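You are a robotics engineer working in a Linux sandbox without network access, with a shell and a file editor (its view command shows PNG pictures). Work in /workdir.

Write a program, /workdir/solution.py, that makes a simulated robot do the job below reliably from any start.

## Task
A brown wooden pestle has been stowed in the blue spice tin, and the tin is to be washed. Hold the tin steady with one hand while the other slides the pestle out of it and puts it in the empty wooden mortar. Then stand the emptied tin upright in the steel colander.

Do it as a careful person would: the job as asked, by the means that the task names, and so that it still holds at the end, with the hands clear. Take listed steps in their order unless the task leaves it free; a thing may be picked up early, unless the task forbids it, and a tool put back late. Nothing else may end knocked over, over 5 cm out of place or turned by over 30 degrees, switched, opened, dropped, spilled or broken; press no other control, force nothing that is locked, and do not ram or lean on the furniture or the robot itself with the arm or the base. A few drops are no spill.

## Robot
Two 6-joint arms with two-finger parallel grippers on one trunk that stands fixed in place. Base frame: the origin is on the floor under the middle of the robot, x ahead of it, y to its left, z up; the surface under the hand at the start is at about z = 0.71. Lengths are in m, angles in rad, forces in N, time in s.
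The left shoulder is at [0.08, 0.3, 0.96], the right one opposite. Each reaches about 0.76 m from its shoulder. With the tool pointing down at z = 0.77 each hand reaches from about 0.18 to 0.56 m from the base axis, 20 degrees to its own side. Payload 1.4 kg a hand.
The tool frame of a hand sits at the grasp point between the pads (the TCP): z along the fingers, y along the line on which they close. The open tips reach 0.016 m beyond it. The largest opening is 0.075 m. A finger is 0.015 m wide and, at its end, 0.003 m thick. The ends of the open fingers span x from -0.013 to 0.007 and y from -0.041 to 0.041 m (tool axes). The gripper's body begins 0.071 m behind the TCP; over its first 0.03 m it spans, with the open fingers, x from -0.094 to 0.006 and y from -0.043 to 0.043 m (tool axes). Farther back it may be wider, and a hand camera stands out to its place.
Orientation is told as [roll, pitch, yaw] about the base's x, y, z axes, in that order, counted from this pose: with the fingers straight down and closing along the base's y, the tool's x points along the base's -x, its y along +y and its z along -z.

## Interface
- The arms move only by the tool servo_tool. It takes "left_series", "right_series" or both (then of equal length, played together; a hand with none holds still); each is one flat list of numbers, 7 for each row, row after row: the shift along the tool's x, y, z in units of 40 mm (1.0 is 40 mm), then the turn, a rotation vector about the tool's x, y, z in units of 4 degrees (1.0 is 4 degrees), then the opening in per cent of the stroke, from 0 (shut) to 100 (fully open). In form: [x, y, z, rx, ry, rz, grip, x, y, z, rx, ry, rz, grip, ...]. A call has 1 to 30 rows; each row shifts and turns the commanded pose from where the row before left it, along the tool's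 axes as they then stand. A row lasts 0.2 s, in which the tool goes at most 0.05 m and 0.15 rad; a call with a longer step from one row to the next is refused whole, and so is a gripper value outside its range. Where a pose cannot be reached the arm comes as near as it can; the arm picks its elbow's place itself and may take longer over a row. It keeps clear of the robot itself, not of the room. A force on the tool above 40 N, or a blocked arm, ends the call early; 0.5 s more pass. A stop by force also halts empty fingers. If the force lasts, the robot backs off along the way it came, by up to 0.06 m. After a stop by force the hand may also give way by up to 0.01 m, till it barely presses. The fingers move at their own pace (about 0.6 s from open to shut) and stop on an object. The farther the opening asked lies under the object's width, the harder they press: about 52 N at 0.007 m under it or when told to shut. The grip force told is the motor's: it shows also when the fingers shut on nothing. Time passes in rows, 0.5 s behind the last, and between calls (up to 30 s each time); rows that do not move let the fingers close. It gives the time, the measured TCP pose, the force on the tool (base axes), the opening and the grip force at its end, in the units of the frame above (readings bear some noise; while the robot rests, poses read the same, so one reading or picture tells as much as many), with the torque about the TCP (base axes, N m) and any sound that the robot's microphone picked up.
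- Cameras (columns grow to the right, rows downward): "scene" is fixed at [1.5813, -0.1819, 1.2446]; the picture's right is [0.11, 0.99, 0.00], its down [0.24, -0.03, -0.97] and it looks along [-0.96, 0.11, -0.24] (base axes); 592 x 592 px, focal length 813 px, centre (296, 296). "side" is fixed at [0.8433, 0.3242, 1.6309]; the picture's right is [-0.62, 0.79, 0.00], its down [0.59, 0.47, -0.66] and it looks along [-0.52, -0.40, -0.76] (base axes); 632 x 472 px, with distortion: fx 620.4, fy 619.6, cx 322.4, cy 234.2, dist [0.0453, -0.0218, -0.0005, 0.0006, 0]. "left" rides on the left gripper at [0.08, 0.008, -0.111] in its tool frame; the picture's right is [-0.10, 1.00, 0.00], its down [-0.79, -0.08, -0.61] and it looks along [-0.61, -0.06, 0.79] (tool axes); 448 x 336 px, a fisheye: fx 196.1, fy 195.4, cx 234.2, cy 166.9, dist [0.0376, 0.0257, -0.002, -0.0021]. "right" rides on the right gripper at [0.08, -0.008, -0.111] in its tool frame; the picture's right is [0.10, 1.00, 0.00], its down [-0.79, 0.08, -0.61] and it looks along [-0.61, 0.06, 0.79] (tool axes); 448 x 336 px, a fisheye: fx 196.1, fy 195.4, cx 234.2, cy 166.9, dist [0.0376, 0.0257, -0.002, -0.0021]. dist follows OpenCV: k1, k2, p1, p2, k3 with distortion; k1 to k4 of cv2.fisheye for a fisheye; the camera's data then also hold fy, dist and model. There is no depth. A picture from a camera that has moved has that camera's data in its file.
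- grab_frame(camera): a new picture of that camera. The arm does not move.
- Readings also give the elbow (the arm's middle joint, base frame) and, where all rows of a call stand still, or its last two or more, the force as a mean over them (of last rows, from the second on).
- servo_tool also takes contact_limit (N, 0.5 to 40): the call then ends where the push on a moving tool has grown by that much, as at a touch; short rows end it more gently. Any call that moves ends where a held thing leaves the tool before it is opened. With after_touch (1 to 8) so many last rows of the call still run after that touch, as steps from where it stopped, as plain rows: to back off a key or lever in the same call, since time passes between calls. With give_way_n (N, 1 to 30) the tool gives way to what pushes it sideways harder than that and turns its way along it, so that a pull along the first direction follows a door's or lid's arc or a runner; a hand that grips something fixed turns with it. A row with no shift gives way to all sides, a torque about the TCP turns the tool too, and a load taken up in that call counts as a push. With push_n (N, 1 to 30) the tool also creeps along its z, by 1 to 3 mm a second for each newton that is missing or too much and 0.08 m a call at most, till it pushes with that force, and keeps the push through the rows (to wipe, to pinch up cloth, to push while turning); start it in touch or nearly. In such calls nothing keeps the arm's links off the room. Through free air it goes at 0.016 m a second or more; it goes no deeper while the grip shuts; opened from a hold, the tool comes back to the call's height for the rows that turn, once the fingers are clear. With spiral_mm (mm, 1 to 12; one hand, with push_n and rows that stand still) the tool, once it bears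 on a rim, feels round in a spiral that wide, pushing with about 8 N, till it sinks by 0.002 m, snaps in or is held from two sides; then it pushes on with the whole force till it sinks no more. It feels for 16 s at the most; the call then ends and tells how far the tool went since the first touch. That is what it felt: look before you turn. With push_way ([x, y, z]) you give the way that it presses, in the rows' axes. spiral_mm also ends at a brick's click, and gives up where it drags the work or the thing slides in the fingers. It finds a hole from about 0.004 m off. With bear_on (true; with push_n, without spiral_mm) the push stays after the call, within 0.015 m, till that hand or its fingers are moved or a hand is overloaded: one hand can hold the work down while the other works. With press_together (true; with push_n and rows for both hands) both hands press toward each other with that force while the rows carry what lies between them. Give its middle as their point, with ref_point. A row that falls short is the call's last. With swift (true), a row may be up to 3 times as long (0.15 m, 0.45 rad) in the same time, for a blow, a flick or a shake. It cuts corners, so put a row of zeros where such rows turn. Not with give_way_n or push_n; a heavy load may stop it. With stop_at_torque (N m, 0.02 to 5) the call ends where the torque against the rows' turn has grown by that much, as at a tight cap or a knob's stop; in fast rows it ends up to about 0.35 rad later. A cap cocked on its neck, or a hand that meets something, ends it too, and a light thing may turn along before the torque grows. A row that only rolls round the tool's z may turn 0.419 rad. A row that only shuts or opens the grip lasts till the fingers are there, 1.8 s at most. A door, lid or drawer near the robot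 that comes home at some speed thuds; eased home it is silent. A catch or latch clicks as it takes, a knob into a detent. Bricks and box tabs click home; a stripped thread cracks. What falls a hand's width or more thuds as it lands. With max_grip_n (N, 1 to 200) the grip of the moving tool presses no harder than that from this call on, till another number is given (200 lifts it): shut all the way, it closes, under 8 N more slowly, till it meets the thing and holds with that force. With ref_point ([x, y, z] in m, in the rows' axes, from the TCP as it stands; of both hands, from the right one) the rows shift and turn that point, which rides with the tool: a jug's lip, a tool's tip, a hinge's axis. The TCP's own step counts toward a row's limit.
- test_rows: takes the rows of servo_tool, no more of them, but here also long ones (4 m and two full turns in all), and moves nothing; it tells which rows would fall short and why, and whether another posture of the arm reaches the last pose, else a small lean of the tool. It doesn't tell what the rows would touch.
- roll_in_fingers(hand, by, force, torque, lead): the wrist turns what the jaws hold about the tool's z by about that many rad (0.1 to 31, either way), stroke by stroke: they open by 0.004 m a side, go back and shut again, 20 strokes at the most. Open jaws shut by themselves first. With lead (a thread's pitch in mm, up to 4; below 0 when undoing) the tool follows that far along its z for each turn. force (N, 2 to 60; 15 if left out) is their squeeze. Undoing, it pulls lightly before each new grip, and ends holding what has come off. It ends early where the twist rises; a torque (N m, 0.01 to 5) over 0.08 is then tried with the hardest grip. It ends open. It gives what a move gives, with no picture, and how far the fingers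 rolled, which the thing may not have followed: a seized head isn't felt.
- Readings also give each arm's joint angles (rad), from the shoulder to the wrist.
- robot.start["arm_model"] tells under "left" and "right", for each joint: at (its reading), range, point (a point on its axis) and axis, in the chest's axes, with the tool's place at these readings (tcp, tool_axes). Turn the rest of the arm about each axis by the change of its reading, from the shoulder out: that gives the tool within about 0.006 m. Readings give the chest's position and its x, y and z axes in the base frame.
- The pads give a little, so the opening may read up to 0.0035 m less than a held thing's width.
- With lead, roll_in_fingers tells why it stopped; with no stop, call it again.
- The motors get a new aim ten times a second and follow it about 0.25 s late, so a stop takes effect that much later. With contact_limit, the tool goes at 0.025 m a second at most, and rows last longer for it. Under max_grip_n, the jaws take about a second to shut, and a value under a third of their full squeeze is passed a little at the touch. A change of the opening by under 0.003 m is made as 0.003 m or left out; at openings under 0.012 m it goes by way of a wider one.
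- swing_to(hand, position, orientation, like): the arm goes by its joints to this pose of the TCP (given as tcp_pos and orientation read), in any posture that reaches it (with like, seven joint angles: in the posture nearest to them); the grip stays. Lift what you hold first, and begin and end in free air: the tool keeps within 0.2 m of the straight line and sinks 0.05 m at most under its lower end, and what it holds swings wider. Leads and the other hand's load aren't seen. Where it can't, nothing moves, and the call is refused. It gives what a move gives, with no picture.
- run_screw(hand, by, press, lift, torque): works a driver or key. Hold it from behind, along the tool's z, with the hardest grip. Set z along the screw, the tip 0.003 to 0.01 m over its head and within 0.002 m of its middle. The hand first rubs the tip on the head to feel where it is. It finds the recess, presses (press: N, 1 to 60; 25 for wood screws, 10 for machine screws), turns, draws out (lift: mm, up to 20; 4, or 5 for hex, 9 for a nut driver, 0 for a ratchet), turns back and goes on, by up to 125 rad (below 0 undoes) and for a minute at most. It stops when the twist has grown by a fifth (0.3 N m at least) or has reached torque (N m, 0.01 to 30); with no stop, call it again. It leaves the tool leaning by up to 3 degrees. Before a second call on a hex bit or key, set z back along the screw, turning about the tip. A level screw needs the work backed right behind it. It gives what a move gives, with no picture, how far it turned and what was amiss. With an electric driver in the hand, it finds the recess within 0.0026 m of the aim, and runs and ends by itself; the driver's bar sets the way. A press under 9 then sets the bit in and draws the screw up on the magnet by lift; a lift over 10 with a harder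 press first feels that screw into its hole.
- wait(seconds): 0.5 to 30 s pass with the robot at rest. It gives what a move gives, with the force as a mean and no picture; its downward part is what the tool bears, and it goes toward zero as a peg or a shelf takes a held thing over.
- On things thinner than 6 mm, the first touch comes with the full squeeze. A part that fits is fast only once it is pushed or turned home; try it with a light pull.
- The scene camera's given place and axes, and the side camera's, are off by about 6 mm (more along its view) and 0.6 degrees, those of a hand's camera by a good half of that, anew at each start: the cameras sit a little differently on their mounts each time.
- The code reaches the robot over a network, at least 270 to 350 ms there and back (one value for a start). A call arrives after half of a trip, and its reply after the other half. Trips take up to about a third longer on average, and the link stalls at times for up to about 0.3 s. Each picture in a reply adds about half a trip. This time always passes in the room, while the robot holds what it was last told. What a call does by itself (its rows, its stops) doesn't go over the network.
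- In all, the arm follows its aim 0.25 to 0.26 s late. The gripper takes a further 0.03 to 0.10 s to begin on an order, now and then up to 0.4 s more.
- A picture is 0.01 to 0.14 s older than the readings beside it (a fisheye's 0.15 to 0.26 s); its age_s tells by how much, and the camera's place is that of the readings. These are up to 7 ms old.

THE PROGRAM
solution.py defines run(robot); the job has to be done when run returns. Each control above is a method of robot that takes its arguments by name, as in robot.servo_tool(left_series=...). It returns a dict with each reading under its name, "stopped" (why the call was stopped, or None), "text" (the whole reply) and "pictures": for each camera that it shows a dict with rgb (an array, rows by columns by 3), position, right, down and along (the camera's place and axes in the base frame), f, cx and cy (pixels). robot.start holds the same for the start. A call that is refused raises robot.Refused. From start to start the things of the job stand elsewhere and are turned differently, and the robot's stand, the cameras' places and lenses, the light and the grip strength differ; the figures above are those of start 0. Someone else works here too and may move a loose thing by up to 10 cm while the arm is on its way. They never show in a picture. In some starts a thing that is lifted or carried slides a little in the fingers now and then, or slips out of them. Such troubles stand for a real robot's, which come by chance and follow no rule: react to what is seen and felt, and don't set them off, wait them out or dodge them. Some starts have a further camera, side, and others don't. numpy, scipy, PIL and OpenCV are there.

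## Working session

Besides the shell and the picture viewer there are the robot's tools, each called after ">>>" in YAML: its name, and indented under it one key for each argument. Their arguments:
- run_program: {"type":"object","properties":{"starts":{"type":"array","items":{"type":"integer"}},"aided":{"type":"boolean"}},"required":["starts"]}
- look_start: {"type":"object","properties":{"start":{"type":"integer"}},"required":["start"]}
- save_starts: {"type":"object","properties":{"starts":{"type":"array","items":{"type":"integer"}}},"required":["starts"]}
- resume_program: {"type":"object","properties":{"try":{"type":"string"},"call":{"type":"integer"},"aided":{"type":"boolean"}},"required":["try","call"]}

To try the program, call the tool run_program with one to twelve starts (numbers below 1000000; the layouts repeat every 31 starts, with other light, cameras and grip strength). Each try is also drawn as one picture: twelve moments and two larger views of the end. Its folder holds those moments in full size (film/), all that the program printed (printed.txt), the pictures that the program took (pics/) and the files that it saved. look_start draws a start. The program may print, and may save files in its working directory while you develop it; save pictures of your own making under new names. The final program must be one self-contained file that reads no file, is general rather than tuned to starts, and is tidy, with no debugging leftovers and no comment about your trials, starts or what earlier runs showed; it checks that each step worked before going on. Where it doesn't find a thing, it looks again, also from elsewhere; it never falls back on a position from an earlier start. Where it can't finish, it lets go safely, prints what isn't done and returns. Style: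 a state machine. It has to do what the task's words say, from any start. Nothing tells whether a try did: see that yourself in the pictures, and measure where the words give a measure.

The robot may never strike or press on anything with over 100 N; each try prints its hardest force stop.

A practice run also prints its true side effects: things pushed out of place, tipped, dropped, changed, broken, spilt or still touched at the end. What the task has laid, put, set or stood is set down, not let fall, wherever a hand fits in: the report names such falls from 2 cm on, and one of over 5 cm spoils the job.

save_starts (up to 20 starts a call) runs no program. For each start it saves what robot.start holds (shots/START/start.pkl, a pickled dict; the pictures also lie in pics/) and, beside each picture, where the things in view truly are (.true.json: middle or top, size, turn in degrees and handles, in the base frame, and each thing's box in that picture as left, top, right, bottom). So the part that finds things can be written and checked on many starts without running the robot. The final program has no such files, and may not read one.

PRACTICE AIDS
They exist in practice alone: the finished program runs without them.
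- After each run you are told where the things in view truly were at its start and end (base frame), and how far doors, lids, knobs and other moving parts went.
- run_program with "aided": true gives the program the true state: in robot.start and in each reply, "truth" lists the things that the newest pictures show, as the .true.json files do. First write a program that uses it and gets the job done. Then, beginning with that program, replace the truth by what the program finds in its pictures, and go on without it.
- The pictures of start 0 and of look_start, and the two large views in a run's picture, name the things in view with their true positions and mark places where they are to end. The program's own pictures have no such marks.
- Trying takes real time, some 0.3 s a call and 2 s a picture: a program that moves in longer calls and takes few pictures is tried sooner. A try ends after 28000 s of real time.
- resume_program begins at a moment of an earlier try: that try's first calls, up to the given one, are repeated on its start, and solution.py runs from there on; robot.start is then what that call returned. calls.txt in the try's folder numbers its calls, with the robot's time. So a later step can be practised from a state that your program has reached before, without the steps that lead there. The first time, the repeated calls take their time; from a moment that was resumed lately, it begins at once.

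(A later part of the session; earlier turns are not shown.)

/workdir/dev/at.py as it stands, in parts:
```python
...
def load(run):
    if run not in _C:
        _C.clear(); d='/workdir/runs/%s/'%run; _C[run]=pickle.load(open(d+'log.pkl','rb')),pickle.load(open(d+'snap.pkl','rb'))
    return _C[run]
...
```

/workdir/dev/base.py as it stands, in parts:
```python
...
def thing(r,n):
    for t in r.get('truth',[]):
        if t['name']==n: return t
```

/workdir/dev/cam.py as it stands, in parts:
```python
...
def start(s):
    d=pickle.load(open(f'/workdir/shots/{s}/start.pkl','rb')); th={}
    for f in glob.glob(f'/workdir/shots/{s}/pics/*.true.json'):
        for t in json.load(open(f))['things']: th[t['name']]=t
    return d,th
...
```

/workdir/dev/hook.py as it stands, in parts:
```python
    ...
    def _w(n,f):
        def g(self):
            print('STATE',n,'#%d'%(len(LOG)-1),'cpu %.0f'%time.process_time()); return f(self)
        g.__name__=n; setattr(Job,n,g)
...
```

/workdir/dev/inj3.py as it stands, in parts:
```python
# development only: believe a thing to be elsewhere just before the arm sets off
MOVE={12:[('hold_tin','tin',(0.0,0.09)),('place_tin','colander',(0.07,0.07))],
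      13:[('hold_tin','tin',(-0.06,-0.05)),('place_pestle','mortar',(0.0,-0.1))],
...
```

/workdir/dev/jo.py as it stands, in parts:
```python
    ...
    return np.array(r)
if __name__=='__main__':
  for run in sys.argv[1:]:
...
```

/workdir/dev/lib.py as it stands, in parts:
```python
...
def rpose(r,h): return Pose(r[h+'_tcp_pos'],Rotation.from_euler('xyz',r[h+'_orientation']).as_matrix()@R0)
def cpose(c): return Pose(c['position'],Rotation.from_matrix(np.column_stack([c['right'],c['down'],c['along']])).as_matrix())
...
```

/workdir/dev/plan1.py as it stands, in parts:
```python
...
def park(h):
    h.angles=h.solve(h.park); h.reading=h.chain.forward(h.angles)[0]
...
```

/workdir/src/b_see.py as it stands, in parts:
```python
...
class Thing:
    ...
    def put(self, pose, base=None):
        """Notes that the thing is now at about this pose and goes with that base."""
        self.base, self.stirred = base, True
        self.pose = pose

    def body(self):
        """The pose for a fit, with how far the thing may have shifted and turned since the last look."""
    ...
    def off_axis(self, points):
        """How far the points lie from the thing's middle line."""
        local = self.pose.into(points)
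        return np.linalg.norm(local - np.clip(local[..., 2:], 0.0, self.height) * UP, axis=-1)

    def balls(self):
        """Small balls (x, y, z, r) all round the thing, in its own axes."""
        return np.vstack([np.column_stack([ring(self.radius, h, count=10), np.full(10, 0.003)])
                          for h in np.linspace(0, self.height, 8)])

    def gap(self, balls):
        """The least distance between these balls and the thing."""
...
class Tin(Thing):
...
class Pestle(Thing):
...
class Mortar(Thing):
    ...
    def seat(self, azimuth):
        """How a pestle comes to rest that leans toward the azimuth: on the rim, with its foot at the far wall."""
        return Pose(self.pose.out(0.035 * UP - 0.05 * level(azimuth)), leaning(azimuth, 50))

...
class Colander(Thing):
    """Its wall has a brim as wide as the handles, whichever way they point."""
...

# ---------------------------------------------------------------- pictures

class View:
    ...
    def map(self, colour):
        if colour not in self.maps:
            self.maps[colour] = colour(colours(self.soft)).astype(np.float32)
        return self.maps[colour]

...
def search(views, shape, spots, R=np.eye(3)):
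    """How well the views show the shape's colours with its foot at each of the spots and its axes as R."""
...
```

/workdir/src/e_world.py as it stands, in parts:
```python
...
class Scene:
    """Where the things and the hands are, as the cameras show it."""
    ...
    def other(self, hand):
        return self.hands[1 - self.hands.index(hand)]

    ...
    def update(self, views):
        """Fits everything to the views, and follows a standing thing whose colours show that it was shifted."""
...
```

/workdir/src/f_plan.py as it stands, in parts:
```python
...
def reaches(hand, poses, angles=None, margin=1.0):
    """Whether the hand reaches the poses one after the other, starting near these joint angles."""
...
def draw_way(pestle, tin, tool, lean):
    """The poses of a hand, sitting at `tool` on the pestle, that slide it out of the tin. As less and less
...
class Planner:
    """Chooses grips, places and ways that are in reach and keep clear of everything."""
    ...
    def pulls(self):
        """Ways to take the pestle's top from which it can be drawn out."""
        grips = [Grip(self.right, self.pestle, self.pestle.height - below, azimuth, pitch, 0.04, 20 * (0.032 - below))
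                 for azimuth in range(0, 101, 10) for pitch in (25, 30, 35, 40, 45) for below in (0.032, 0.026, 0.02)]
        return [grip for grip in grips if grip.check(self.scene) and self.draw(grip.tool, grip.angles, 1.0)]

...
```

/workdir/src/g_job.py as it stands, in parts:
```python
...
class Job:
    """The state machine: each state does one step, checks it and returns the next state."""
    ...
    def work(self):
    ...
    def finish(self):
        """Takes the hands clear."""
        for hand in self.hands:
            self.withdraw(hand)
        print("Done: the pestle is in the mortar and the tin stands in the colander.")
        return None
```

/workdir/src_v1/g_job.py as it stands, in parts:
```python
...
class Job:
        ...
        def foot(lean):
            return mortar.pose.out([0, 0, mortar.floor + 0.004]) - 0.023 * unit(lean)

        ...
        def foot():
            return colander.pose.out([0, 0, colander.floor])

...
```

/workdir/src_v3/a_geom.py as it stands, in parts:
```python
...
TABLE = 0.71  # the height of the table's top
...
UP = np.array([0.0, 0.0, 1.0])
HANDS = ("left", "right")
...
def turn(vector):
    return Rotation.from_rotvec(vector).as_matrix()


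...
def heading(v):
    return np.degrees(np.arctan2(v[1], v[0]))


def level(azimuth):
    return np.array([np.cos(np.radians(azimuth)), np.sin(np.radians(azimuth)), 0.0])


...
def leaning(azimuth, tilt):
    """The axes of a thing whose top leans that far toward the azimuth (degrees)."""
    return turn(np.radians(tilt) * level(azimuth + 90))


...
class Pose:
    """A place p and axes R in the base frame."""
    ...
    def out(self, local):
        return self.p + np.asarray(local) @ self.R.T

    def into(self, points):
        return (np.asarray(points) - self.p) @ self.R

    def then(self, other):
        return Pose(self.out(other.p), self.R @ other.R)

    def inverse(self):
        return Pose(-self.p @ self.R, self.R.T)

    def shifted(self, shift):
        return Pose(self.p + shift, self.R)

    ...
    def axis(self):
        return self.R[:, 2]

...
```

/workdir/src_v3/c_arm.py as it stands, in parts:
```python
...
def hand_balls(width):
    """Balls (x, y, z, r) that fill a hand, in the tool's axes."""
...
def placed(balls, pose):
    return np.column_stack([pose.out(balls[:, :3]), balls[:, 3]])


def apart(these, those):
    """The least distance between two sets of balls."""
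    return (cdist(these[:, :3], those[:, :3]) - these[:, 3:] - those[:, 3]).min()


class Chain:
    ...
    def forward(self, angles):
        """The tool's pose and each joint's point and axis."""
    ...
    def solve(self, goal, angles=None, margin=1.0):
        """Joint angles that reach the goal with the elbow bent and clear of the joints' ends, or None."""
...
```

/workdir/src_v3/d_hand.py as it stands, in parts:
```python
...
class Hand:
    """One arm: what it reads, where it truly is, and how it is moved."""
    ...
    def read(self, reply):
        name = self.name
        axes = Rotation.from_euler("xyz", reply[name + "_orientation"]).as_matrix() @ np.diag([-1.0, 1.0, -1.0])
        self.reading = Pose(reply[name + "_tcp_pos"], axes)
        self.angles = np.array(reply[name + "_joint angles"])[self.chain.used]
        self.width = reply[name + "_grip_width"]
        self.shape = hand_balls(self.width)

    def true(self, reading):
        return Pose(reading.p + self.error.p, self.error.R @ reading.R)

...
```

```bash
cd /workdir; cat dev/cam.py | head -30; cat > dev/sim.py <<'E'
"""Offline kinematic run of the state machine with made-up errors. usage: sim.py first last [move]"""
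import os
os.environ['OMP_NUM_THREADS']=os.environ['OPENBLAS_NUM_THREADS']='1'
from lib import *
import builtins,traceback
class Fake:
    class Refused(Exception): pass
    def __init__(s,d): s.start=d
W={}; OUT=[]
def print(*a,**k): OUT.append(' '.join(map(str,a)))
def tp(h,a=None): return h.chain.forward((h.angles if a is None else a)+W['dq'][h.name])[0]
def noisy(P,s,a): return Pose(P.p+W['rng'].normal(0,s,3),turn(np.radians(W['rng'].normal(0,a,3)))@P.R)
Scene.learn_mount=staticmethod(lambda h,p:None)
def views(self,hands):
    for h in hands: h.body()
    W['looks']+=1
    return {h.name:h for h in hands}
Scene.views=views
def refine(self,views):
    for h in views.values(): h.pose=noisy(tp(h),0.0012,0.3)
    for t,u in zip(self.things,W['things']):
        P=u.pose
        t.pose=Pose(P.p+W['rng'].normal(0,0.001,3)*(1,1,0),P.R) if t.standing and not u.base else noisy(P,0.001,W['tiltnoise'] if t is self.pestle else 0.5)
        t.seen,t.witnesses,t.stirred=0.6,2,False
Scene.refine=Scene.update=refine
Scene.settle=lambda *a:None
def survey(self):
    for t,u in zip(self.things,W['things']):
        if not t.holder: t.put(u.pose,u.base and getattr(self,u.base.name))
    self.refine(self.views(self.hands)); return []
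Scene.survey=survey
class TH:
    def __init__(s,h): s.h=h; s.name=h.name; s.carried=False
    @property
    def pose(s): return tp(s.h)
def support(u):
    m,c,t,p=W['things']; foot=u.pose.p
    for v in ((t,m,c) if u is p else (m,c)):
        if np.hypot(*(foot-v.pose.p)[:2])<v.radius and foot[2]<v.pose.p[2]+v.height: return v
def lowest(u): return placed(u.balls(),u.pose)[:,2].min() if u.pose.tilt>60 else u.pose.p[2]
def follow(self,path,**o):
    m,c,t,p=W['things']; u=W['held'].get(self.name); st=None
    for a in path:
        self.angles=a+W['rng'].normal(0,0.002,6); self.reading=self.chain.forward(self.angles)[0]
        B=np.vstack([self.chain.balls(self.angles),placed(self.shape,tp(self))])
        for v in W['things']:
            near=v in(t,p) and min(x.off_axis(tp(self).p) for x in (t,p))<0.04
            if v is not u and not near:
                g=v.gap(B)
                if u is not None and v is not support(u) and v.base is not u: g=min(g,v.gap(placed(u.balls(),u.pose))+0.003)
                if g<W['room'][0]: W['room']=(g,W['state'],self.name,v.name)
        oh=W['job'].scene.other(self); g=apart(B,np.vstack([oh.chain.balls(oh.angles),placed(oh.shape,tp(oh))]))
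        if g<W['apart'][0]: W['apart']=(g,W['state'])
        if o and u is not None:
            v=support(u)
            if lowest(u)<=(v.pose.p[2]+v.floor if v else TABLE): return 'touch'
    return st
Hand.follow=follow
def grip(self,opening):
    m,c,t,p=W['things']; self.opening=opening; u=W['held'].pop(self.name,None)
    if opening==0:
        u=min((t,p),key=lambda x:x.off_axis(tp(self).p)+(0.02 if x is p and self.holds is None and W['want']=='tin' else 0)+(0.02 if x is t and W['want']=='pestle' else 0))
        if u.off_axis(tp(self).p)<0.02: self.width=2*u.radius-0.002; W['held'][self.name]=u; u.put(u.pose,TH(self))
        else: self.width=0.0
    else:
        self.width=opening
        if u is not None: drop(u)
    self.shape=hand_balls(round(self.width,4))
def drop(u):
    m,c,t,p=W['things']; v=support(u); P=u.pose
    W['fall']=max(W['fall'],lowest(u)-(v.pose.p[2]+v.floor if v else TABLE))
    if u is p and v is m: u.put(m.seat(heading(P.axis)),m)
    elif P.tilt<20: u.put(Pose([*P.p[:2],v.pose.p[2]+v.floor if v else TABLE]),v)
    else: u.put(Pose([*P.p[:2],TABLE+u.radius],leaning(heading(P.axis),90)),None)
Hand.grip=grip
_take=Job.take
def take(self,g):
    W['want']=g.thing.name; OUT.append('<%s%d/%d %.1f>'%(g.hand.name[0],g.azimuth,g.pitch,g.cost)); _take(self,g)
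Job.take=take
for _n,_f in list(vars(Job).items()):
    if callable(_f) and _f.__code__.co_argcount==1 and _n not in('work',):
        def _w(n,f):
            def g(self):
                W['state']=n
                if n!='survey': OUT.append(n)
                return f(self)
            g.__name__=n; setattr(Job,n,g)
        _w(_n,_f)
def layout(seed,move):
    rng=np.random.default_rng(seed); d,th=start(seed%31)
    T={n:np.array([*LAY[seed%31][n][:2],TABLE]) for n in('mortar','colander','tin')}
    if move:
        n=rng.choice(['mortar','colander','tin','tin'])
        for _ in range(99):
            U=dict(T); U[n]=T[n]+rng.uniform(0.04,0.1)*level(rng.uniform(0,360))
            D=lambda a,b:np.linalg.norm(U[a]-U[b])
            if D('mortar','tin')>0.135 and D('tin','colander')>0.18 and D('mortar','colander')>0.23 and 0.42<U[n][0]<0.74: T=U; break
    return rng,d,T
def one(seed,move):
    rng,d,T=layout(seed,move); OUT.clear()
    m,c=Mortar(),Colander(); t=Tin(m,c); p=Pestle(t,m,c)
    for u in(m,c,t): u.put(Pose(T[u.name]))
    p.put(t.pose.shifted(t.floor*UP),t)
    W.update(rng=rng,things=(m,c,t,p),held={},room=(1,),apart=(1,),fall=0,looks=0,tiltnoise=rng.choice([0.5,1,3]),state='',
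        dq={h:np.radians(rng.normal(0,[0.8,0.8,1.0,2.2,2.2,2.2]))*(1) for h in HANDS})
    for h in HANDS:
        Hd=Hand(Fake(d),h); a=Hd.solve(Hd.park); e=Hd.chain.forward(a+W['dq'][h])[0].p-Hd.park.p
        for _ in range(200):
            if np.linalg.norm(e)<0.015: break
            W['dq'][h]=np.radians(rng.normal(0,[0.8,0.8,1.0,2.2,2.2,2.2])); e=Hd.chain.forward(a+W['dq'][h])[0].p-Hd.park.p
    t0=time.process_time(); W['job']=J=Job(Fake(d))
    try: J.work()
    except Exception: OUT.append(traceback.format_exc()[-400:])
    ok=p.base is m and t.base is c and OUT[-1].startswith('Done')
    s=' '.join(OUT).replace('Done: the pestle is in the mortar and the tin stands in the colander.','')
    builtins.print('OK ' if ok else 'BAD',seed,{k[0]:np.round(v[:2],2).tolist() for k,v in T.items()},'cpu %.0f'%(time.process_time()-t0),'room %.0f'%(1000*W['room'][0]),*W['room'][1:],'apart %.0f'%(1000*W['apart'][0]),W['apart'][1],'fall %.0f'%(1000*W['fall']),'|',s[:900],flush=True)
LAY=pickle.load(open('/workdir/dev/lay.pkl','rb')) if os.path.exists('/workdir/dev/lay.pkl') else None
if __name__=='__main__':
    for a in sys.argv[2:]:
        r=[int(x) for x in a.split(':')]
        for seed in (range(*r) if len(r)>1 else r): one(seed,sys.argv[1]=='move')
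E
python - <<'E'
import glob,json,pickle
L={}
for s in range(31):
    L[s]={}
    for f in glob.glob(f'/workdir/shots/{s}/**/*.true.json',recursive=True):
        d=json.load(open(f)); d=d if isinstance(d,list) else d.get('things',d)
        for x in d:
            k={'anise tin':'tin','wooden mortar':'mortar','colander':'colander'}.get(x['name'])
            if k: L[s][k]=x.get('centre') or x.get('middle')
    assert len(L[s])==3,s
pickle.dump(L,open('/workdir/dev/lay.pkl','wb'))
for s in L: print(s,{k:v[:2] for k,v in sorted(L[s].items())})
E
cd dev; time python sim.py still 8 39 70 0
```

```text
import numpy as np,cv2,json,pickle,glob
def project(c,P):
    P=np.asarray(P,float)
    q=(P-c['position'])@np.array([c['right'],c['down'],c['along']]).T
    d=c.get('dist'); 
    if c.get('model')=='fisheye':
        r=np.hypot(q[...,0],q[...,1])+1e-12; t=np.arctan2(r,q[...,2]); t2=t*t
        s=t*(1+t2*(d[0]+t2*(d[1]+t2*(d[2]+t2*d[3]))))/r
        x,y=q[...,0]*s,q[...,1]*s
    else:
        x,y=q[...,0]/q[...,2],q[...,1]/q[...,2]
        if d is not None:
            r2=x*x+y*y;k=1+r2*(d[0]+r2*(d[1]+r2*d[4]))
            x,y=x*k+2*d[2]*x*y+d[3]*(r2+2*x*x),y*k+d[2]*(r2+2*y*y)+2*d[3]*x*y
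    return np.stack([c['f']*x+c['cx'],c.get('fy',c['f'])*y+c['cy']],-1)
def circle(xy,r,z,n=90):
    a=np.linspace(0,2*np.pi,n); return np.c_[xy[0]+r*np.cos(a),xy[1]+r*np.sin(a),np.full(n,z)]
def start(s):
    d=pickle.load(open(f'/workdir/shots/{s}/start.pkl','rb')); th={}
    for f in glob.glob(f'/workdir/shots/{s}/pics/*.true.json'):
        for t in json.load(open(f))['things']: th[t['name']]=t
    return d,th
def overlay(c,curves,k=4,pad=20,box=None,col=(0,255,0),shift=(0,0)):
    uv=[project(c,P)+shift for P in curves]
    if box is None:
        A=np.vstack(uv); lo=np.maximum(A.min(0)-pad,0).astype(int); hi=(A.max(0)+pad).astype(int)
    else: lo,hi=np.array(box[:2]),np.array(box[2:])
    im=cv2.resize(c['rgb'][lo[1]:hi[1],lo[0]:hi[0],::-1],None,fx=k,fy=k,interpolation=cv2.INTER_CUBIC)
    for u in uv:
        for p in (u-lo+0.5)*k-0.5: cv2.circle(im,(int(p[0]),int(p[1])),1,col,-1)
0 {'colander': [0.443, 0.179], 'mortar': [0.514, -0.242], 'tin': [0.54, -0.045]}
1 {'colander': [0.511, 0.244], 'mortar': [0.611, -0.189], 'tin': [0.674, 0.0]}
2 {'colander': [0.486, 0.251], 'mortar': [0.63, -0.314], 'tin': [0.59, -0.062]}
3 {'colander': [0.622, 0.18], 'mortar': [0.591, -0.285], 'tin': [0.662, -0.05]}
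4 {'colander': [0.477, 0.236], 'mortar': [0.601, -0.299], 'tin': [0.56, 0.0]}
5 {'colander': [0.488, 0.232], 'mortar': [0.613, -0.217], 'tin': [0.63, 0.0]}
6 {'colander': [0.452, 0.215], 'mortar': [0.506, -0.252], 'tin': [0.54, -0.093]}
7 {'colander': [0.499, 0.331], 'mortar': [0.492, -0.195], 'tin': [0.636, 0.0]}
8 {'colander': [0.575, 0.113], 'mortar': [0.511, -0.277], 'tin': [0.64, -0.108]}
9 {'colander': [0.594, 0.256], 'mortar': [0.723, -0.307], 'tin': [0.676, 0.0]}
10 {'colander': [0.514, 0.23], 'mortar': [0.517, -0.148], 'tin': [0.554, 0.0]}
11 {'colander': [0.45, 0.175], 'mortar': [0.586, -0.261], 'tin': [0.54, -0.024]}
12 {'colander': [0.544, 0.359], 'mortar': [0.657, -0.336], 'tin': [0.609, 0.0]}
13 {'colander': [0.472, 0.251], 'mortar': [0.561, -0.197], 'tin': [0.591, 0.0]}
14 {'colander': [0.467, 0.23], 'mortar': [0.479, -0.184], 'tin': [0.507, 0.0]}
15 {'colander': [0.395, 0.267], 'mortar': [0.528, -0.134], 'tin': [0.453, 0.05]}
16 {'colander': [0.583, 0.078], 'mortar': [0.586, -0.385], 'tin': [0.64, -0.153]}
17 {'colander': [0.4, 0.26], 'mortar': [0.456, -0.205], 'tin': [0.501, 0.0]}
18 {'colander': [0.529, 0.312], 'mortar': [0.625, -0.352], 'tin': [0.59, -0.045]}
19 {'colander': [0.436, 0.23], 'mortar': [0.508, -0.176], 'tin': [0.476, 0.0]}
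20 {'colander': [0.49, 0.333], 'mortar': [0.629, -0.225], 'tin': [0.6, 0.0]}
21 {'colander': [0.551, 0.134], 'mortar': [0.503, -0.36], 'tin': [0.64, -0.159]}
22 {'colander': [0.534, 0.235], 'mortar': [0.694, -0.398], 'tin': [0.64, -0.085]}
23 {'colander': [0.55, 0.212], 'mortar': [0.511, -0.283], 'tin': [0.59, -0.018]}
24 {'colander': [0.437, 0.302], 'mortar': [0.567, -0.228], 'tin': [0.596, 0.0]}
25 {'colander': [0.467, 0.39], 'mortar': [0.598, -0.224], 'tin': [0.519, 0.05]}
26 {'colander': [0.502, 0.212], 'mortar': [0.55, -0.307], 'tin': [0.59, -0.067]}
27 {'colander': [0.456, 0.266], 'mortar': [0.556, -0.252], 'tin': [0.574, -0.05]}
28 {'colander': [0.468, 0.172], 'mortar': [0.643, -0.349], 'tin': [0.59, -0.095]}
29 {'colander': [0.49, 0.208], 'mortar': [0.62, -0.209], 'tin': [0.59, -0.073]}
30 {'colander': [0.548, 0.273], 'mortar': [0.654, -0.189], 'tin': [0.59, -0.015]}
place_pestle: the place for the pestle is not where it was
Done: the pestle is in the mortar and the tin stands in the colander.
BAD 8 {'m': [0.51, -0.28], 'c': [0.57, 0.11], 't': [0.64, -0.11]} cpu 18 room 3 hold_tin left colander apart -9 grip_pestle fall 0 | hold_tin <l-5/14 1.5> grip_pestle <r50/40 1.0> draw_pestle place_pestle recover place_pestle take_tin bring_tin take_tin <l-50/55 0.1> place_tin finish
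Done: the pestle is in the mortar and the tin stands in the colander.
BAD 39 {'m': [0.51, -0.28], 'c': [0.57, 0.11], 't': [0.64, -0.11]} cpu 17 room 3 place_pestle right pestle apart -0 grip_pestle fall 0 | hold_tin <l0/14 1.4> grip_pestle <r40/45 2.3> draw_pestle place_pestle take_tin bring_tin take_tin <l-20/55 0.2> place_tin finish
Done: the pestle is in the mortar and the tin stands in the colander.
BAD 70 {'m': [0.51, -0.28], 'c': [0.57, 0.11], 't': [0.64, -0.11]} cpu 15 room 6 take_tin left tin apart 6 grip_pestle fall 0 | hold_tin <l0/14 1.5> grip_pestle <r40/45 0.9> draw_pestle place_pestle take_tin bring_tin take_tin <l-50/55 0.2> place_tin finish
grip_pestle: the pestle is not where it was
grip_pestle: the pestle is not where it was
grip_pestle: the pestle is not where it was
grip_pestle: the pestle is not where it was
grip_pestle: the pestle is not where it was
grip_pestle: the pestle is not where it was
grip_pestle: the pestle is not where it was
grip_pestle: the pestle is not where it was
grip_pestle: the pestle is not where it was
grip_pestle: the right hand missed the pestle
straighten_pestle: the pestle is not where it was
straighten_pestle: the pestle is not where it was
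Done: the pestle is in the mortar and the tin stands in the colander.
BAD 0 {'m': [0.51, -0.24], 'c': [0.44, 0.18], 't': [0.54, -0.04]} cpu 64 room -3 place_pestle right pestle apart -9 grip_pestle fall 0 | hold_tin <l15/14 0.7> grip_pestle <r70/45 0.8> recover grip_pestle <r50/45 2.1> recover grip_pestle <r70/35 0.7> recover grip_pestle <r90/25 1.1> recover grip_pestle <r50/45 1.7> recover grip_pestle <r90/35 0.2> recover grip_pestle <r70/25 1.0> recover grip_pestle <r50/35 1.1> recover grip_pestle <r70/45 2.4> recover grip_pestle <r90/45 1.8> recover grip_pestle make_room straighten_pestle <r0/35 0.0> recover hold_tin <l0/14 1.0> grip_pestle make_room straighten_pestle <r10/25 0.0> recover hold_tin <l0/14 1.1> grip_pestle <r70/35 1.2> draw_pestle place_pestle take_tin <l-10/55 0.3> place_tin finish
real	1m55.761s
user	1m48.752s
sys	0m6.040s
```

```bash
cd /workdir/dev; python - <<'E'
s=open('sim.py').read()
s=s.replace("def tp(h,a=None)","import lib; lib.print=print\ndef tp(h,a=None)")
s=s.replace("""        t.seen,t.witnesses,t.stirred=0.6,2,False""","""        if t is self.pestle:
            top=0.19*UP; Q=t.pose
            if u.base is W['things'][2] or (u.base and u.base.name=='right' and support(u) is W['things'][2]): Q=Pose(Q.p,W['bias']@Q.R)
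            t.pose=Q.shifted(P.out(top)-Q.out(top)+W['rng'].normal(0,0.001,3))
        t.seen,t.witnesses,t.stirred=0.6,2,False""")
s=s.replace("tiltnoise=rng.choice([0.5,1,3]),","tiltnoise=0.5,bias=leaning(rng.uniform(0,360),rng.choice([0,0,1,2,4,7])),")
open('sim.py','w').write(s)
E
(python sim.py still 0:16 > s1.txt 2>&1 & python sim.py still 16:31 > s2.txt 2>&1; wait); cat s1.txt s2.txt | sed "s/{.*}//" | cut -c1-420
```

```text
OK  0  cpu 15 room 8 place_tin left tin apart 10 grip_pestle fall 0 | hold_tin <l10/14 1.0> grip_pestle <r50/45 0.9> draw_pestle place_pestle take_tin <l-10/55 0.2> place_tin finish 
OK  1  cpu 10 room 11 take_tin left tin apart 5 grip_pestle fall 0 | hold_tin <l-15/14 1.6> grip_pestle <r50/25 1.2> draw_pestle place_pestle take_tin <l-20/35 1.2> place_tin finish 
OK  2  cpu 14 room 8 place_tin left tin apart 8 grip_pestle fall 0 | hold_tin <l0/14 0.9> grip_pestle <r40/45 0.7> draw_pestle place_pestle take_tin <l-30/45 0.5> place_tin finish 
OK  3  cpu 10 room 3 place_tin left colander apart 5 grip_pestle fall 0 | hold_tin <l0/14 1.3> grip_pestle <r60/25 1.2> draw_pestle place_pestle take_tin <l-20/30 1.6> place_tin finish 
OK  4  cpu 12 room 7 place_tin left tin apart 12 grip_pestle fall 0 | hold_tin <l10/14 1.0> grip_pestle <r60/45 1.2> draw_pestle place_pestle take_tin <l-10/55 0.2> place_tin finish 
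OK  5  cpu 12 room 9 take_tin left tin apart 8 grip_pestle fall 0 | hold_tin <l-5/14 1.5> grip_pestle <r60/30 1.0> draw_pestle place_pestle take_tin <l-10/45 0.6> place_tin finish 
OK  6  cpu 14 room 9 take_tin left tin apart 9 grip_pestle fall 0 | hold_tin <l-40/14 0.9> grip_pestle <r10/45 1.0> draw_pestle place_pestle take_tin <l-40/50 0.3> place_tin finish 
OK  7  cpu 16 room 5 place_tin left tin apart 9 grip_pestle fall 0 | hold_tin <l-25/14 1.2> grip_pestle <r40/35 1.1> draw_pestle place_pestle take_tin <l-30/45 0.5> place_tin finish 
OK  8  cpu 16 room -1 take_tin left tin apart 6 grip_pestle fall 0 | hold_tin <l-5/14 1.5> grip_pestle <r60/30 0.9> draw_pestle place_pestle take_tin bring_tin take_tin <l-50/55 0.2> place_tin finish 
OK  9  cpu 10 room 5 place_tin left colander apart 7 grip_pestle fall 0 | hold_tin <l-15/14 1.4> grip_pestle <r40/25 1.2> draw_pestle place_pestle take_tin <l-20/30 1.4> place_tin finish 
OK  10  cpu 11 room 5 place_tin left tin apart 5 grip_pestle fall 0 | hold_tin <l-5/14 1.2> grip_pestle <r40/45 1.4> draw_pestle place_pestle take_tin <l-20/55 0.2> place_tin finish 
OK  11  cpu 12 room 8 place_tin left tin apart 14 grip_pestle fall 0 | hold_tin <l25/14 1.1> grip_pestle <r70/45 0.7> draw_pestle place_pestle take_tin <l-60/55 0.2> place_tin finish 
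OK  12  cpu 14 room 9 take_tin left tin apart 9 grip_pestle fall 0 | hold_tin <l-5/14 1.4> grip_pestle <r70/25 1.0> draw_pestle place_pestle take_tin <l-30/50 0.3> place_tin finish 
OK  13  cpu 15 room 9 take_tin left tin apart 10 grip_pestle fall 0 | hold_tin <l-10/14 1.0> grip_pestle <r30/45 1.0> draw_pestle place_pestle take_tin <l-10/50 0.3> place_tin finish 
OK  14  cpu 13 room 8 place_tin left tin apart 11 grip_pestle fall 0 | hold_tin <l10/14 0.9> grip_pestle <r60/45 0.6> draw_pestle place_pestle take_tin <l-20/55 0.2> place_tin finish 
OK  15  cpu 16 room 6 take_tin left tin apart 10 grip_pestle fall 0 | hold_tin <l10/14 1.2> grip_pestle <r50/45 0.9> draw_pestle place_pestle take_tin <l-70/55 0.2> place_tin finish 
OK  16  cpu 52 room 7 hold_tin left tin apart 7 grip_pestle fall 0 | hold_tin make_room bring_tin <r40/14 0.0> hold_tin <l-30/14 1.1> grip_pestle <r10/45 1.1> draw_pestle place_pestle take_tin <l-40/35 1.0> place_tin finish 
OK  17  cpu 16 room 7 take_tin left tin apart 12 grip_pestle fall 0 | hold_tin <l0/14 1.1> grip_pestle <r40/45 1.0> draw_pestle place_pestle take_tin <l-10/55 0.1> place_tin finish 
OK  18  cpu 16 room 8 take_tin left tin apart 7 grip_pestle fall 0 | hold_tin <l-50/14 1.1> grip_pestle <r10/45 1.0> draw_pestle place_pestle take_tin <l-30/45 0.4> place_tin finish 
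OK  19  cpu 16 room 9 take_tin left tin apart 9 grip_pestle fall 0 | hold_tin <l0/14 1.0> grip_pestle <r40/45 1.0> draw_pestle place_pestle take_tin <l-20/55 0.2> place_tin finish 
OK  20  cpu 15 room 10 place_tin left tin apart 5 grip_pestle fall 0 | hold_tin <l0/14 1.3> grip_pestle <r40/45 1.1> draw_pestle place_pestle take_tin <l-30/50 0.2> place_tin finish 
OK  21  cpu 17 room 6 bring_tin left tin apart 6 grip_pestle fall 0 | hold_tin <l-35/14 1.0> grip_pestle <r10/45 1.2> draw_pestle place_pestle take_tin bring_tin take_tin <l-50/55 0.1> place_tin finish 
OK  22  cpu 11 room 8 take_tin left tin apart 8 grip_pestle fall 0 | hold_tin <l-25/14 1.0> grip_pestle <r50/25 1.0> draw_pestle place_pestle take_tin <l-30/30 1.4> place_tin finish 
OK  23  cpu 14 room 8 take_tin left tin apart 8 grip_pestle fall 0 | hold_tin <l10/14 1.2> grip_pestle <r50/45 1.0> draw_pestle place_pestle take_tin <l-20/50 0.4> place_tin finish 
OK  24  cpu 14 room 11 hold_tin left tin apart 8 grip_pestle fall 0 | hold_tin <l-30/14 1.2> grip_pestle <r10/45 1.1> draw_pestle place_pestle take_tin <l-30/50 0.2> place_tin finish 
OK  25  cpu 20 room 8 take_tin left tin apart 4 grip_pestle fall 0 | hold_tin <l-50/14 0.9> grip_pestle <r100/25 0.8> draw_pestle place_pestle take_tin <l-30/55 0.1> place_tin finish 
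OK  26  cpu 13 room 6 place_tin left tin apart 12 grip_pestle fall 0 | hold_tin <l-30/14 1.0> grip_pestle <r10/45 1.5> draw_pestle place_pestle take_tin <l-30/45 0.6> place_tin finish 
OK  27  cpu 18 room 10 take_tin left tin apart 12 grip_pestle fall 0 | hold_tin <l-40/14 1.1> grip_pestle <r0/45 0.8> draw_pestle place_pestle take_tin <l-30/50 0.3> place_tin finish 
OK  28  cpu 13 room 9 place_tin left tin apart 11 grip_pestle fall 0 | hold_tin <l-20/14 1.1> grip_pestle <r30/45 0.9> draw_pestle place_pestle take_tin <l-20/40 0.8> place_tin finish 
OK  29  cpu 16 room 8 take_tin left tin apart 11 grip_pestle fall 0 | hold_tin <l-30/14 0.9> grip_pestle <r10/45 0.7> draw_pestle place_pestle take_tin <l-30/45 0.7> place_tin finish 
OK  30  cpu 15 room 8 take_tin left tin apart 7 grip_pestle fall 0 | hold_tin <l0/14 1.1> grip_pestle <r40/45 1.0> draw_pestle place_pestle take_tin <l-30/55 0.2> place_tin finish 
```

```bash
cd /workdir/dev; A=$(python -c "print(*[31*k+l for k in range(1,9) for l in (8,16,21)])"); (python sim.py still $A > s1.txt 2>&1 & python sim.py move 100:162 > s2.txt 2>&1; wait); cat > simsum.py <<'E'
import sys,re,collections
L=[l for f in sys.argv[1:] for l in open(f) if l[:3] in('OK ','BAD')]
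print(len(L),'runs',sum(l.startswith('BAD') for l in L),'bad; bring_tin',sum('bring_tin' in l for l in L),'recover',sum('recover' in l for l in L),'straighten',sum('straighten' in l for l in L))
for l in L:
    room=int(re.search(r'room (-?\d+)',l)[1]); ap=int(re.search(r'apart (-?\d+)',l)[1]); fall=int(re.search(r'fall (-?\d+)',l)[1])
    if l.startswith('BAD') or 'recover' in l or room<-1 or ap<-1 or fall>8 or l.count('bring_tin')>1: print(l[:560].rstrip())
E
python simsum.py s1.txt; python simsum.py s2.txt
```

```text
Still running in the background as job /tmp/bash_jobs.1000/cd2cbd01bcaf (pid 9073).
```

```bash
cd /workdir/dev; wc -l s1.txt s2.txt; cat /tmp/bash_jobs.1000/cd2cbd01bcaf/stdout; cut -c1-300 s2.txt | tail -3
```

```text
   24 s1.txt
   53 s2.txt
   77 total
BAD 150 {'m': [0.55, -0.31], 'c': [0.5, 0.21], 't': [0.61, -0.16]} cpu 32 room -9 bring_tin left colander apart 3 grip_pestle fall 0 | hold_tin <l-30/14 1.1> grip_pestle <r50/25 0.7> draw_pestle place_pestle take_tin bring_tin bring_tin: the left hand has no free way to [0.3  0.32 1.05] recover reco
OK  151 {'m': [0.56, -0.25], 'c': [0.46, 0.27], 't': [0.56, -0.11]} cpu 17 room 6 take_tin left tin apart 5 grip_pestle fall 0 | hold_tin <l-70/14 0.8> grip_pestle <r80/30 1.7> draw_pestle place_pestle take_tin <l-40/45 0.6> place_tin finish 
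OK  152 {'m': [0.64, -0.35], 'c': [0.47, 0.17], 't': [0.64, -0.08]} cpu 11 room 5 take_tin left colander apart 6 grip_pestle fall 0 | hold_tin <l-15/14 1.1> grip_pestle <r50/35 0.9> draw_pestle place_pestle take_tin <l-30/35 1.6> place_tin finish 
```

```bash
cat /tmp/bash_jobs.1000/cd2cbd01bcaf/stdout
```

```text
24 runs 0 bad; bring_tin 24 recover 0 straighten 0
OK  52 {'m': [0.5, -0.36], 'c': [0.55, 0.13], 't': [0.64, -0.16]} cpu 18 room -13 bring_tin left colander apart 12 grip_pestle fall 0 | hold_tin <l-35/14 1.5> grip_pestle <r10/45 0.7> draw_pestle place_pestle take_tin bring_tin take_tin <l-50/55 0.1> place_tin finish
OK  109 {'m': [0.59, -0.38], 'c': [0.58, 0.08], 't': [0.64, -0.15]} cpu 54 room 5 bring_tin right tin apart 9 grip_pestle fall 0 | hold_tin make_room bring_tin <r35/14 0.0> hold_tin <l10/14 0.9> grip_pestle <r50/45 1.0> draw_pestle place_pestle take_tin <l-40/45 0.8> place_tin finish
OK  114 {'m': [0.5, -0.36], 'c': [0.55, 0.13], 't': [0.64, -0.16]} cpu 18 room -13 bring_tin left colander apart 13 grip_pestle fall 0 | hold_tin <l-35/14 1.5> grip_pestle <r10/45 0.6> draw_pestle place_pestle take_tin bring_tin take_tin <l-50/55 0.1> place_tin finish
OK  140 {'m': [0.59, -0.38], 'c': [0.58, 0.08], 't': [0.64, -0.15]} cpu 44 room 7 bring_tin right tin apart 10 grip_pestle fall 0 | hold_tin make_room bring_tin <r35/14 0.0> hold_tin <l0/14 1.1> grip_pestle <r40/45 0.8> draw_pestle place_pestle take_tin <l-40/45 0.8> place_tin finish
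OK  176 {'m': [0.5, -0.36], 'c': [0.55, 0.13], 't': [0.64, -0.16]} cpu 19 room -12 bring_tin left colander apart 8 grip_pestle fall 0 | hold_tin <l-30/14 1.1> grip_pestle <r20/45 0.9> draw_pestle place_pestle take_tin bring_tin take_tin <l-50/55 0.1> place_tin finish
OK  194 {'m': [0.51, -0.28], 'c': [0.57, 0.11], 't': [0.64, -0.11]} cpu 18 room 8 bring_tin left tin apart 7 grip_pestle fall 0 | hold_tin <l0/14 1.5> grip_pestle <r40/45 1.1> draw_pestle place_pestle take_tin bring_tin take_tin <l-20/55 0.2> place_tin finish
OK  207 {'m': [0.5, -0.36], 'c': [0.55, 0.13], 't': [0.64, -0.16]} cpu 19 room -14 bring_tin left colander apart 9 grip_pestle fall 0 | hold_tin <l-35/14 1.2> grip_pestle <r10/45 1.0> draw_pestle place_pestle take_tin bring_tin take_tin <l-50/55 0.1> place_tin finish
OK  238 {'m': [0.5, -0.36], 'c': [0.55, 0.13], 't': [0.64, -0.16]} cpu 18 room -14 bring_tin left colander apart 9 grip_pestle fall 0 | hold_tin <l-30/14 1.2> grip_pestle <r10/45 0.8> draw_pestle place_pestle take_tin bring_tin take_tin <l-50/55 0.1> place_tin finish
OK  264 {'m': [0.59, -0.38], 'c': [0.58, 0.08], 't': [0.64, -0.15]} cpu 44 room 8 bring_tin right tin apart 11 grip_pestle fall 0 | hold_tin make_room bring_tin <r40/14 0.0> hold_tin <l0/14 1.0> grip_pestle <r40/45 0.7> draw_pestle place_pestle take_tin <l-40/45 0.8> place_tin finish
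OK  269 {'m': [0.5, -0.36], 'c': [0.55, 0.13], 't': [0.64, -0.16]} cpu 18 room -13 bring_tin left colander apart 10 grip_pestle fall 0 | hold_tin <l-35/14 1.4> grip_pestle <r10/45 1.0> draw_pestle place_pestle take_tin bring_tin take_tin <l-50/55 0.1> place_tin finish
62 runs 1 bad; bring_tin 12 recover 2 straighten 0
OK  105 {'m': [0.66, -0.34], 'c': [0.63, 0.42], 't': [0.61, 0.0]} cpu 27 room 8 take_tin left tin apart 4 grip_pestle fall 0 | hold_tin <l-70/14 1.2> grip_pestle <r80/25 1.0> draw_pestle place_pestle take_tin <l-30/55 0.2> take_tin: the left hand cannot reach [0.6  0.   0.86] recover place_tin bring_tin take_tin <l-20/50 0.2> place_tin finish
OK  109 {'m': [0.59, -0.38], 'c': [0.58, 0.08], 't': [0.64, -0.24]} cpu 58 room 8 bring_tin right tin apart 4 grip_pestle fall 0 | hold_tin make_room bring_tin <r-25/14 0.0> hold_tin <l0/14 1.1> grip_pestle <r40/45 1.4> draw_pestle place_pestle take_tin <l-40/45 0.8> place_tin finish
OK  127 {'m': [0.59, -0.28], 'c': [0.62, 0.18], 't': [0.65, 0.0]} cpu 78 room -2 bring_tin right colander apart 8 grip_pestle fall 0 | hold_tin make_room bring_tin <r65/14 0.3> hold_tin <l-40/14 0.8> grip_pestle <r0/45 1.2> draw_pestle place_pestle take_tin <l-40/50 0.3> place_tin finish
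OK  132 {'m': [0.51, -0.28], 'c': [0.57, 0.11], 't': [0.64, -0.2]} cpu 49 room 7 bring_tin right tin apart 6 grip_pestle fall 0 | hold_tin make_room bring_tin <r-25/14 0.1> hold_tin <l-50/14 1.1> grip_pestle <r0/45 0.9> draw_pestle place_pestle take_tin <l-50/55 0.2> place_tin finish
OK  140 {'m': [0.59, -0.38], 'c': [0.58, 0.08], 't': [0.62, -0.23]} cpu 44 room 6 bring_tin right tin apart 9 grip_pestle fall 0 | hold_tin make_room bring_tin <r-20/14 0.0> hold_tin <l0/14 1.3> grip_pestle <r50/45 0.9> draw_pestle place_pestle take_tin <l-40/45 0.7> place_tin finish
BAD 150 {'m': [0.55, -0.31], 'c': [0.5, 0.21], 't': [0.61, -0.16]} cpu 32 room -9 bring_tin left colander apart 3 grip_pestle fall 0 | hold_tin <l-30/14 1.1> grip_pestle <r50/25 0.7> draw_pestle place_pestle take_tin bring_tin bring_tin: the left hand has no free way to [0.3  0.32 1.05] recover recover: the left hand has no free way to [0.3  0.32 1.05] recover recover: the left hand has no free way to [0.3  0.32 1.05] recover recover: the left hand has no free way to [0.3  0.32 1.05] recover recover: the left hand has no free way to [0.3  0.32 1.05] reco
OK  156 {'m': [0.61, -0.19], 'c': [0.51, 0.24], 't': [0.71, 0.02]} cpu 56 room 6 bring_tin right tin apart 4 grip_pestle fall 0 | hold_tin make_room bring_tin <r20/14 0.0> hold_tin <l-55/14 0.9> grip_pestle <r90/25 1.0> draw_pestle place_pestle take_tin <l-40/55 0.1> place_tin finish
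OK  159 {'m': [0.6, -0.3], 'c': [0.48, 0.24], 't': [0.51, 0.06]} cpu 10 room -2 take_tin left colander apart 5 grip_pestle fall 0 | hold_tin <l-70/14 1.3> grip_pestle <r90/30 1.4> draw_pestle place_pestle take_tin <l-70/55 0.6> place_tin finish
```

```bash
cd /workdir/dev; python - <<'E'
s=open('sim.py').read()
s=s.replace("""                if g<W['room'][0]: W['room']=(g,W['state'],self.name,v.name)""","""                if g<W['room'][0]:
                    k=int(np.argmin([v.gap(b[None]) for b in B])) if g<0 else 0
                    W['room']=(g,W['state'],self.name,v.name,'/'.join(f.name for f in traceback.extract_stack()[-5:-1] if f.name not in('g','run_along')),*([np.round(tp(self).into(B[k,:3]),3),B[k,3],'tcp',np.round(tp(self).p,3),round(heading(tp(self).axis))] if g<0 else []))""")
s=s.replace("""    return st
Hand.follow=follow""","""    if os.environ.get('V'): builtins.print(W['state'],self.name,len(path),np.round(tp(self).p,3),'az %.0f pitch %.0f'%(heading(tp(self).axis),np.degrees(np.arcsin(-tp(self).axis[2]))),np.round(self.angles,2),'room %.0f'%(1000*W['job'].scene.room(self.balls())))
    return st
Hand.follow=follow""")
open('sim.py','w').write(s)
E
(V=1 python sim.py still 52 > s1.txt 2>&1 & V=1 python sim.py move 150 > s2.txt 2>&1; wait); tail -n 24 s1.txt | cut -c1-400; tail -n 12 s2.txt | cut -c1-400
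```

```text
place_pestle right 4 [ 0.43  -0.426  0.92 ] az 19 pitch 9 [-0.72  0.23  2.56 -0.88  0.56  0.01] room 99
place_pestle right 5 [ 0.401 -0.438  0.927] az 19 pitch 9 [-0.82  0.15  2.6  -0.78  0.46 -0.05] room 24
place_pestle right 4 [ 0.348 -0.456  0.934] az 19 pitch 10 [-1.01  0.02  2.6  -0.41  0.29 -0.31] room 60
place_pestle right 14 [ 0.295 -0.315  1.05 ] az 13 pitch 64 [-0.13 -0.33  1.86  1.21  1.41 -0.35] room 169
bring_tin left 4 [ 0.634 -0.157  0.834] az -35 pitch 14 [ 0.69  1.32  0.86 -0.4   1.63  0.02] room 53
bring_tin left 19 [ 0.459 -0.112  0.837] az -75 pitch 15 [ 0.64  0.83  1.84 -0.79  0.93 -0.22] room 17
bring_tin left 2 [ 0.46  -0.114  0.84 ] az -76 pitch 13 [ 0.63  0.85  1.83 -0.84  0.9  -0.18] room 17
bring_tin left 3 [ 0.46  -0.11   0.817] az -75 pitch 14 [ 0.63  0.9   1.84 -0.87  0.91 -0.2 ] room 23
bring_tin left 6 [ 0.445 -0.06   0.813] az -76 pitch 14 [ 0.55  0.82  2.04 -0.98  0.82 -0.23] room -14
bring_tin left 36 [0.295 0.314 1.053] az -18 pitch 65 [-0.12 -0.31  1.8   1.22  1.39 -0.35] room 210
take_tin left 23 [ 0.443 -0.088  0.881] az -48 pitch 56 [ 0.79  0.74  1.27  0.5   1.53 -0.09] room 6
take_tin left 2 [ 0.441 -0.091  0.864] az -50 pitch 55 [ 0.79  0.76  1.31  0.43  1.51 -0.07] room 3
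take_tin left 3 [ 0.449 -0.104  0.844] az -50 pitch 56 [ 0.8   0.85  1.22  0.44  1.52 -0.07] room -0
take_tin left 3 [ 0.458 -0.112  0.821] az -49 pitch 55 [ 0.8   0.93  1.18  0.4   1.53 -0.07] room 0
take_tin left 1 [ 0.456 -0.117  0.822] az -50 pitch 55 [ 0.8   0.93  1.18  0.38  1.52 -0.06] room 1
take_tin left 1 [ 0.462 -0.114  0.825] az -49 pitch 55 [ 0.8   0.93  1.17  0.4   1.53 -0.07] room 0
take_tin left 4 [ 0.462 -0.114  0.858] az -48 pitch 55 [ 0.8   0.89  1.1   0.5   1.54 -0.06] room 75
place_tin left 30 [0.549 0.134 0.97 ] az -20 pitch 55 [ 0.33  0.57  1.2   0.73  1.55 -0.02] room 143
place_tin left 2 [0.549 0.135 0.968] az -17 pitch 54 [ 0.33  0.55  1.24  0.69  1.58 -0.04] room 141
place_tin left 7 [0.553 0.137 0.906] az -19 pitch 55 [ 0.32  0.61  1.39  0.5   1.55 -0.04] room 93
place_tin left 5 [0.55  0.134 0.863] az -19 pitch 55 [ 0.33  0.64  1.52  0.34  1.57 -0.04] room 59
place_tin left 6 [0.518 0.148 0.888] az -19 pitch 55 [ 0.32  0.49  1.66  0.35  1.55 -0.04] room 4
place_tin left 16 [0.3   0.315 1.051] az -19 pitch 65 [-0.13 -0.29  1.79  1.21  1.38 -0.36] room 210
OK  52 {'m': [0.5, -0.36], 'c': [0.55, 0.13], 't': [0.64, -0.16]} cpu 17 room -13 bring_tin left colander bring_tin/withdraw/back_off [-0.003  0.036 -0.072] 0.012 tcp [ 0.445 -0.06   0.813] -76 apart 12 grip_pestle fall 0 | hold_tin <l-35/14 1.5> grip_pestle <r10/45 0.7> draw_pestle place_pestle take_tin bring_tin take_tin <l-50/55 0.1> place_tin finish 
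place_pestle right 31 [ 0.553 -0.398  1.016] az 17 pitch 18 [-0.41  0.31  1.86 -0.19  0.87  0.46] room 186
place_pestle right 1 [ 0.555 -0.405  1.02 ] az 17 pitch 19 [-0.42  0.32  1.81 -0.13  0.87  0.42] room 185
place_pestle right 6 [ 0.556 -0.404  0.96 ] az 17 pitch 20 [-0.42  0.41  1.93 -0.33  0.89  0.4 ] room 131
place_pestle right 5 [ 0.556 -0.405  0.918] az 17 pitch 19 [-0.42  0.51  2.   -0.51  0.88  0.42] room 91
place_pestle right 5 [ 0.526 -0.409  0.934] az 16 pitch 20 [-0.46  0.38  2.09 -0.46  0.86  0.39] room 6
place_pestle right 18 [ 0.295 -0.316  1.046] az 14 pitch 65 [-0.08 -0.3   1.83  1.18  1.43 -0.34] room 210
bring_tin left 4 [ 0.606 -0.157  0.834] az -30 pitch 14 [ 0.75  1.24  1.07 -0.49  1.82  0.04] room 46
bring_tin left 16 [ 0.458 -0.07   0.841] az -75 pitch 14 [ 0.57  0.78  1.98 -0.88  0.88 -0.24] room 22
bring_tin left 1 [ 0.459 -0.076  0.843] az -76 pitch 14 [ 0.57  0.79  1.96 -0.87  0.88 -0.22] room 25
bring_tin left 3 [ 0.462 -0.076  0.82 ] az -75 pitch 15 [ 0.58  0.86  1.93 -0.88  0.9  -0.25] room 27
bring_tin left 6 [ 0.449 -0.023  0.811] az -75 pitch 14 [ 0.48  0.81  2.13 -1.03  0.81 -0.29] room -9
BAD 150 {'m': [0.55, -0.31], 'c': [0.5, 0.21], 't': [0.61, -0.16]} cpu 30 room -9 bring_tin left colander bring_tin/withdraw/back_off [ 0.009 -0.    -0.118] 0.008 tcp [ 0.449 -0.023  0.811] -75 apart 3 grip_pestle fall 0 | hold_tin <l-30/14 1.1> grip_pestle <r50/25 0.7> draw_pestle place_pestle take_tin bring_tin bring_tin: the left hand has no free way to [0.3  0.32 1.05] recover recover: the lef
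```

```bash
cd /workdir/dev; cat > q1.py <<'E'
from plan1 import *
import json
d,th=start(8); R=Fake(d); H=[Hand(R,n) for n in HANDS]; S=Scene(R,H); P=Planner(S); l,r=H; S.survey()
c=json.load(open('/workdir/runs/024_start411/pics/162_right.json'))
mount=rpose(d,'right').inverse().then(cpose(d['pictures']['right']))
rd=cpose(c).then(mount.inverse()); print(rd.p,heading(rd.axis),np.degrees(np.arcsin(-rd.axis[2])))
r.error=Pose(np.zeros(3)); a=r.solve(rd,margin=0); print(np.round(a,2), r.chain.limits.T)
S.tin.put(Pose([0.466,-0.14,TABLE])); S.pestle.put(Pose([0.468,-0.14,TABLE+0.004]),S.tin)
tool=S.pestle.pose.inverse().then(rd)
for lean in (0,10,20,30):
    q=a; print(lean)
    for p in draw_way(S.pestle,S.tin,tool,lean)[::2]:
        q2=r.solve(p,q,0.0); print('  ',np.round(p.p,3),None if q2 is None else np.round(q2,2)); q=q if q2 is None else q2
    print(reaches(r,draw_way(S.pestle,S.tin,tool,lean)[::-4],a,0.3),reaches(r,draw_way(S.pestle,S.tin,tool,lean)[::4],a,0.3))
for g in P.pulls():
    if g.azimuth>=80 and abs(g.height-0.192)<1e-3: print(g.azimuth,g.pitch,np.round(g.angles,2),'%.2f'%g.cost)
E
python q1.py
```

```text
[ 0.46910745 -0.13208163  0.90066357] 92.62229052383807 28.96428094604885
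[ 0.1   0.63  1.51  0.9   0.51 -1.34] [[-2.58309 -1.53589  0.03491 -1.53589  0.03491 -2.05949]
 [ 3.01942  2.05949  3.05433  1.53589  3.10669  2.05949]]
0
   [ 0.467 -0.132  0.936] [ 0.1   0.58  1.44  1.02  0.51 -1.33]
   [ 0.467 -0.132  0.975] [ 0.1   0.56  1.31  1.16  0.51 -1.33]
   [ 0.467 -0.132  1.014] [ 0.1   0.56  1.16  1.31  0.51 -1.33]
   [ 0.467 -0.132  1.053] [ 0.1   0.6   0.94  1.49  0.51 -1.33]
   [ 0.467 -0.132  1.092] None
False False
10
   [ 0.467 -0.136  0.936] [ 0.08  0.59  1.44  1.03  0.47 -1.37]
   [ 0.467 -0.142  0.975] [ 0.06  0.58  1.32  1.2   0.44 -1.42]
   [ 0.467 -0.149  1.013] [ 0.04  0.59  1.17  1.4   0.4  -1.48]
   [ 0.467 -0.158  1.052] None
   [ 0.467 -0.164  1.09 ] None
False False
20
   [ 0.467 -0.141  0.936] [ 0.07  0.6   1.44  1.05  0.44 -1.41]
   [ 0.467 -0.148  0.974] [ 0.04  0.59  1.32  1.24  0.4  -1.47]
   [ 0.467 -0.166  1.011] None
   [ 0.467 -0.183  1.048] None
   [ 0.466 -0.196  1.083] None
False False
30
   [ 0.467 -0.141  0.936] [ 0.06  0.6   1.44  1.06  0.43 -1.42]
   [ 0.467 -0.148  0.974] [ 0.04  0.59  1.32  1.24  0.4  -1.47]
   [ 0.467 -0.166  1.011] None
   [ 0.466 -0.207  1.04 ] None
   [ 0.466 -0.226  1.071] None
False False
80 25 [ 0.09  0.43  1.88  0.32  0.51 -1.  ] 0.05
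80 30 [ 0.11  0.43  1.83  0.43  0.59 -1.04] 0.02
80 35 [ 0.14  0.43  1.77  0.52  0.68 -1.06] 0.01
80 40 [ 0.17  0.44  1.72  0.6   0.76 -1.07] 0.00
80 45 [ 0.2   0.45  1.66  0.67  0.85 -1.07] 0.00
```

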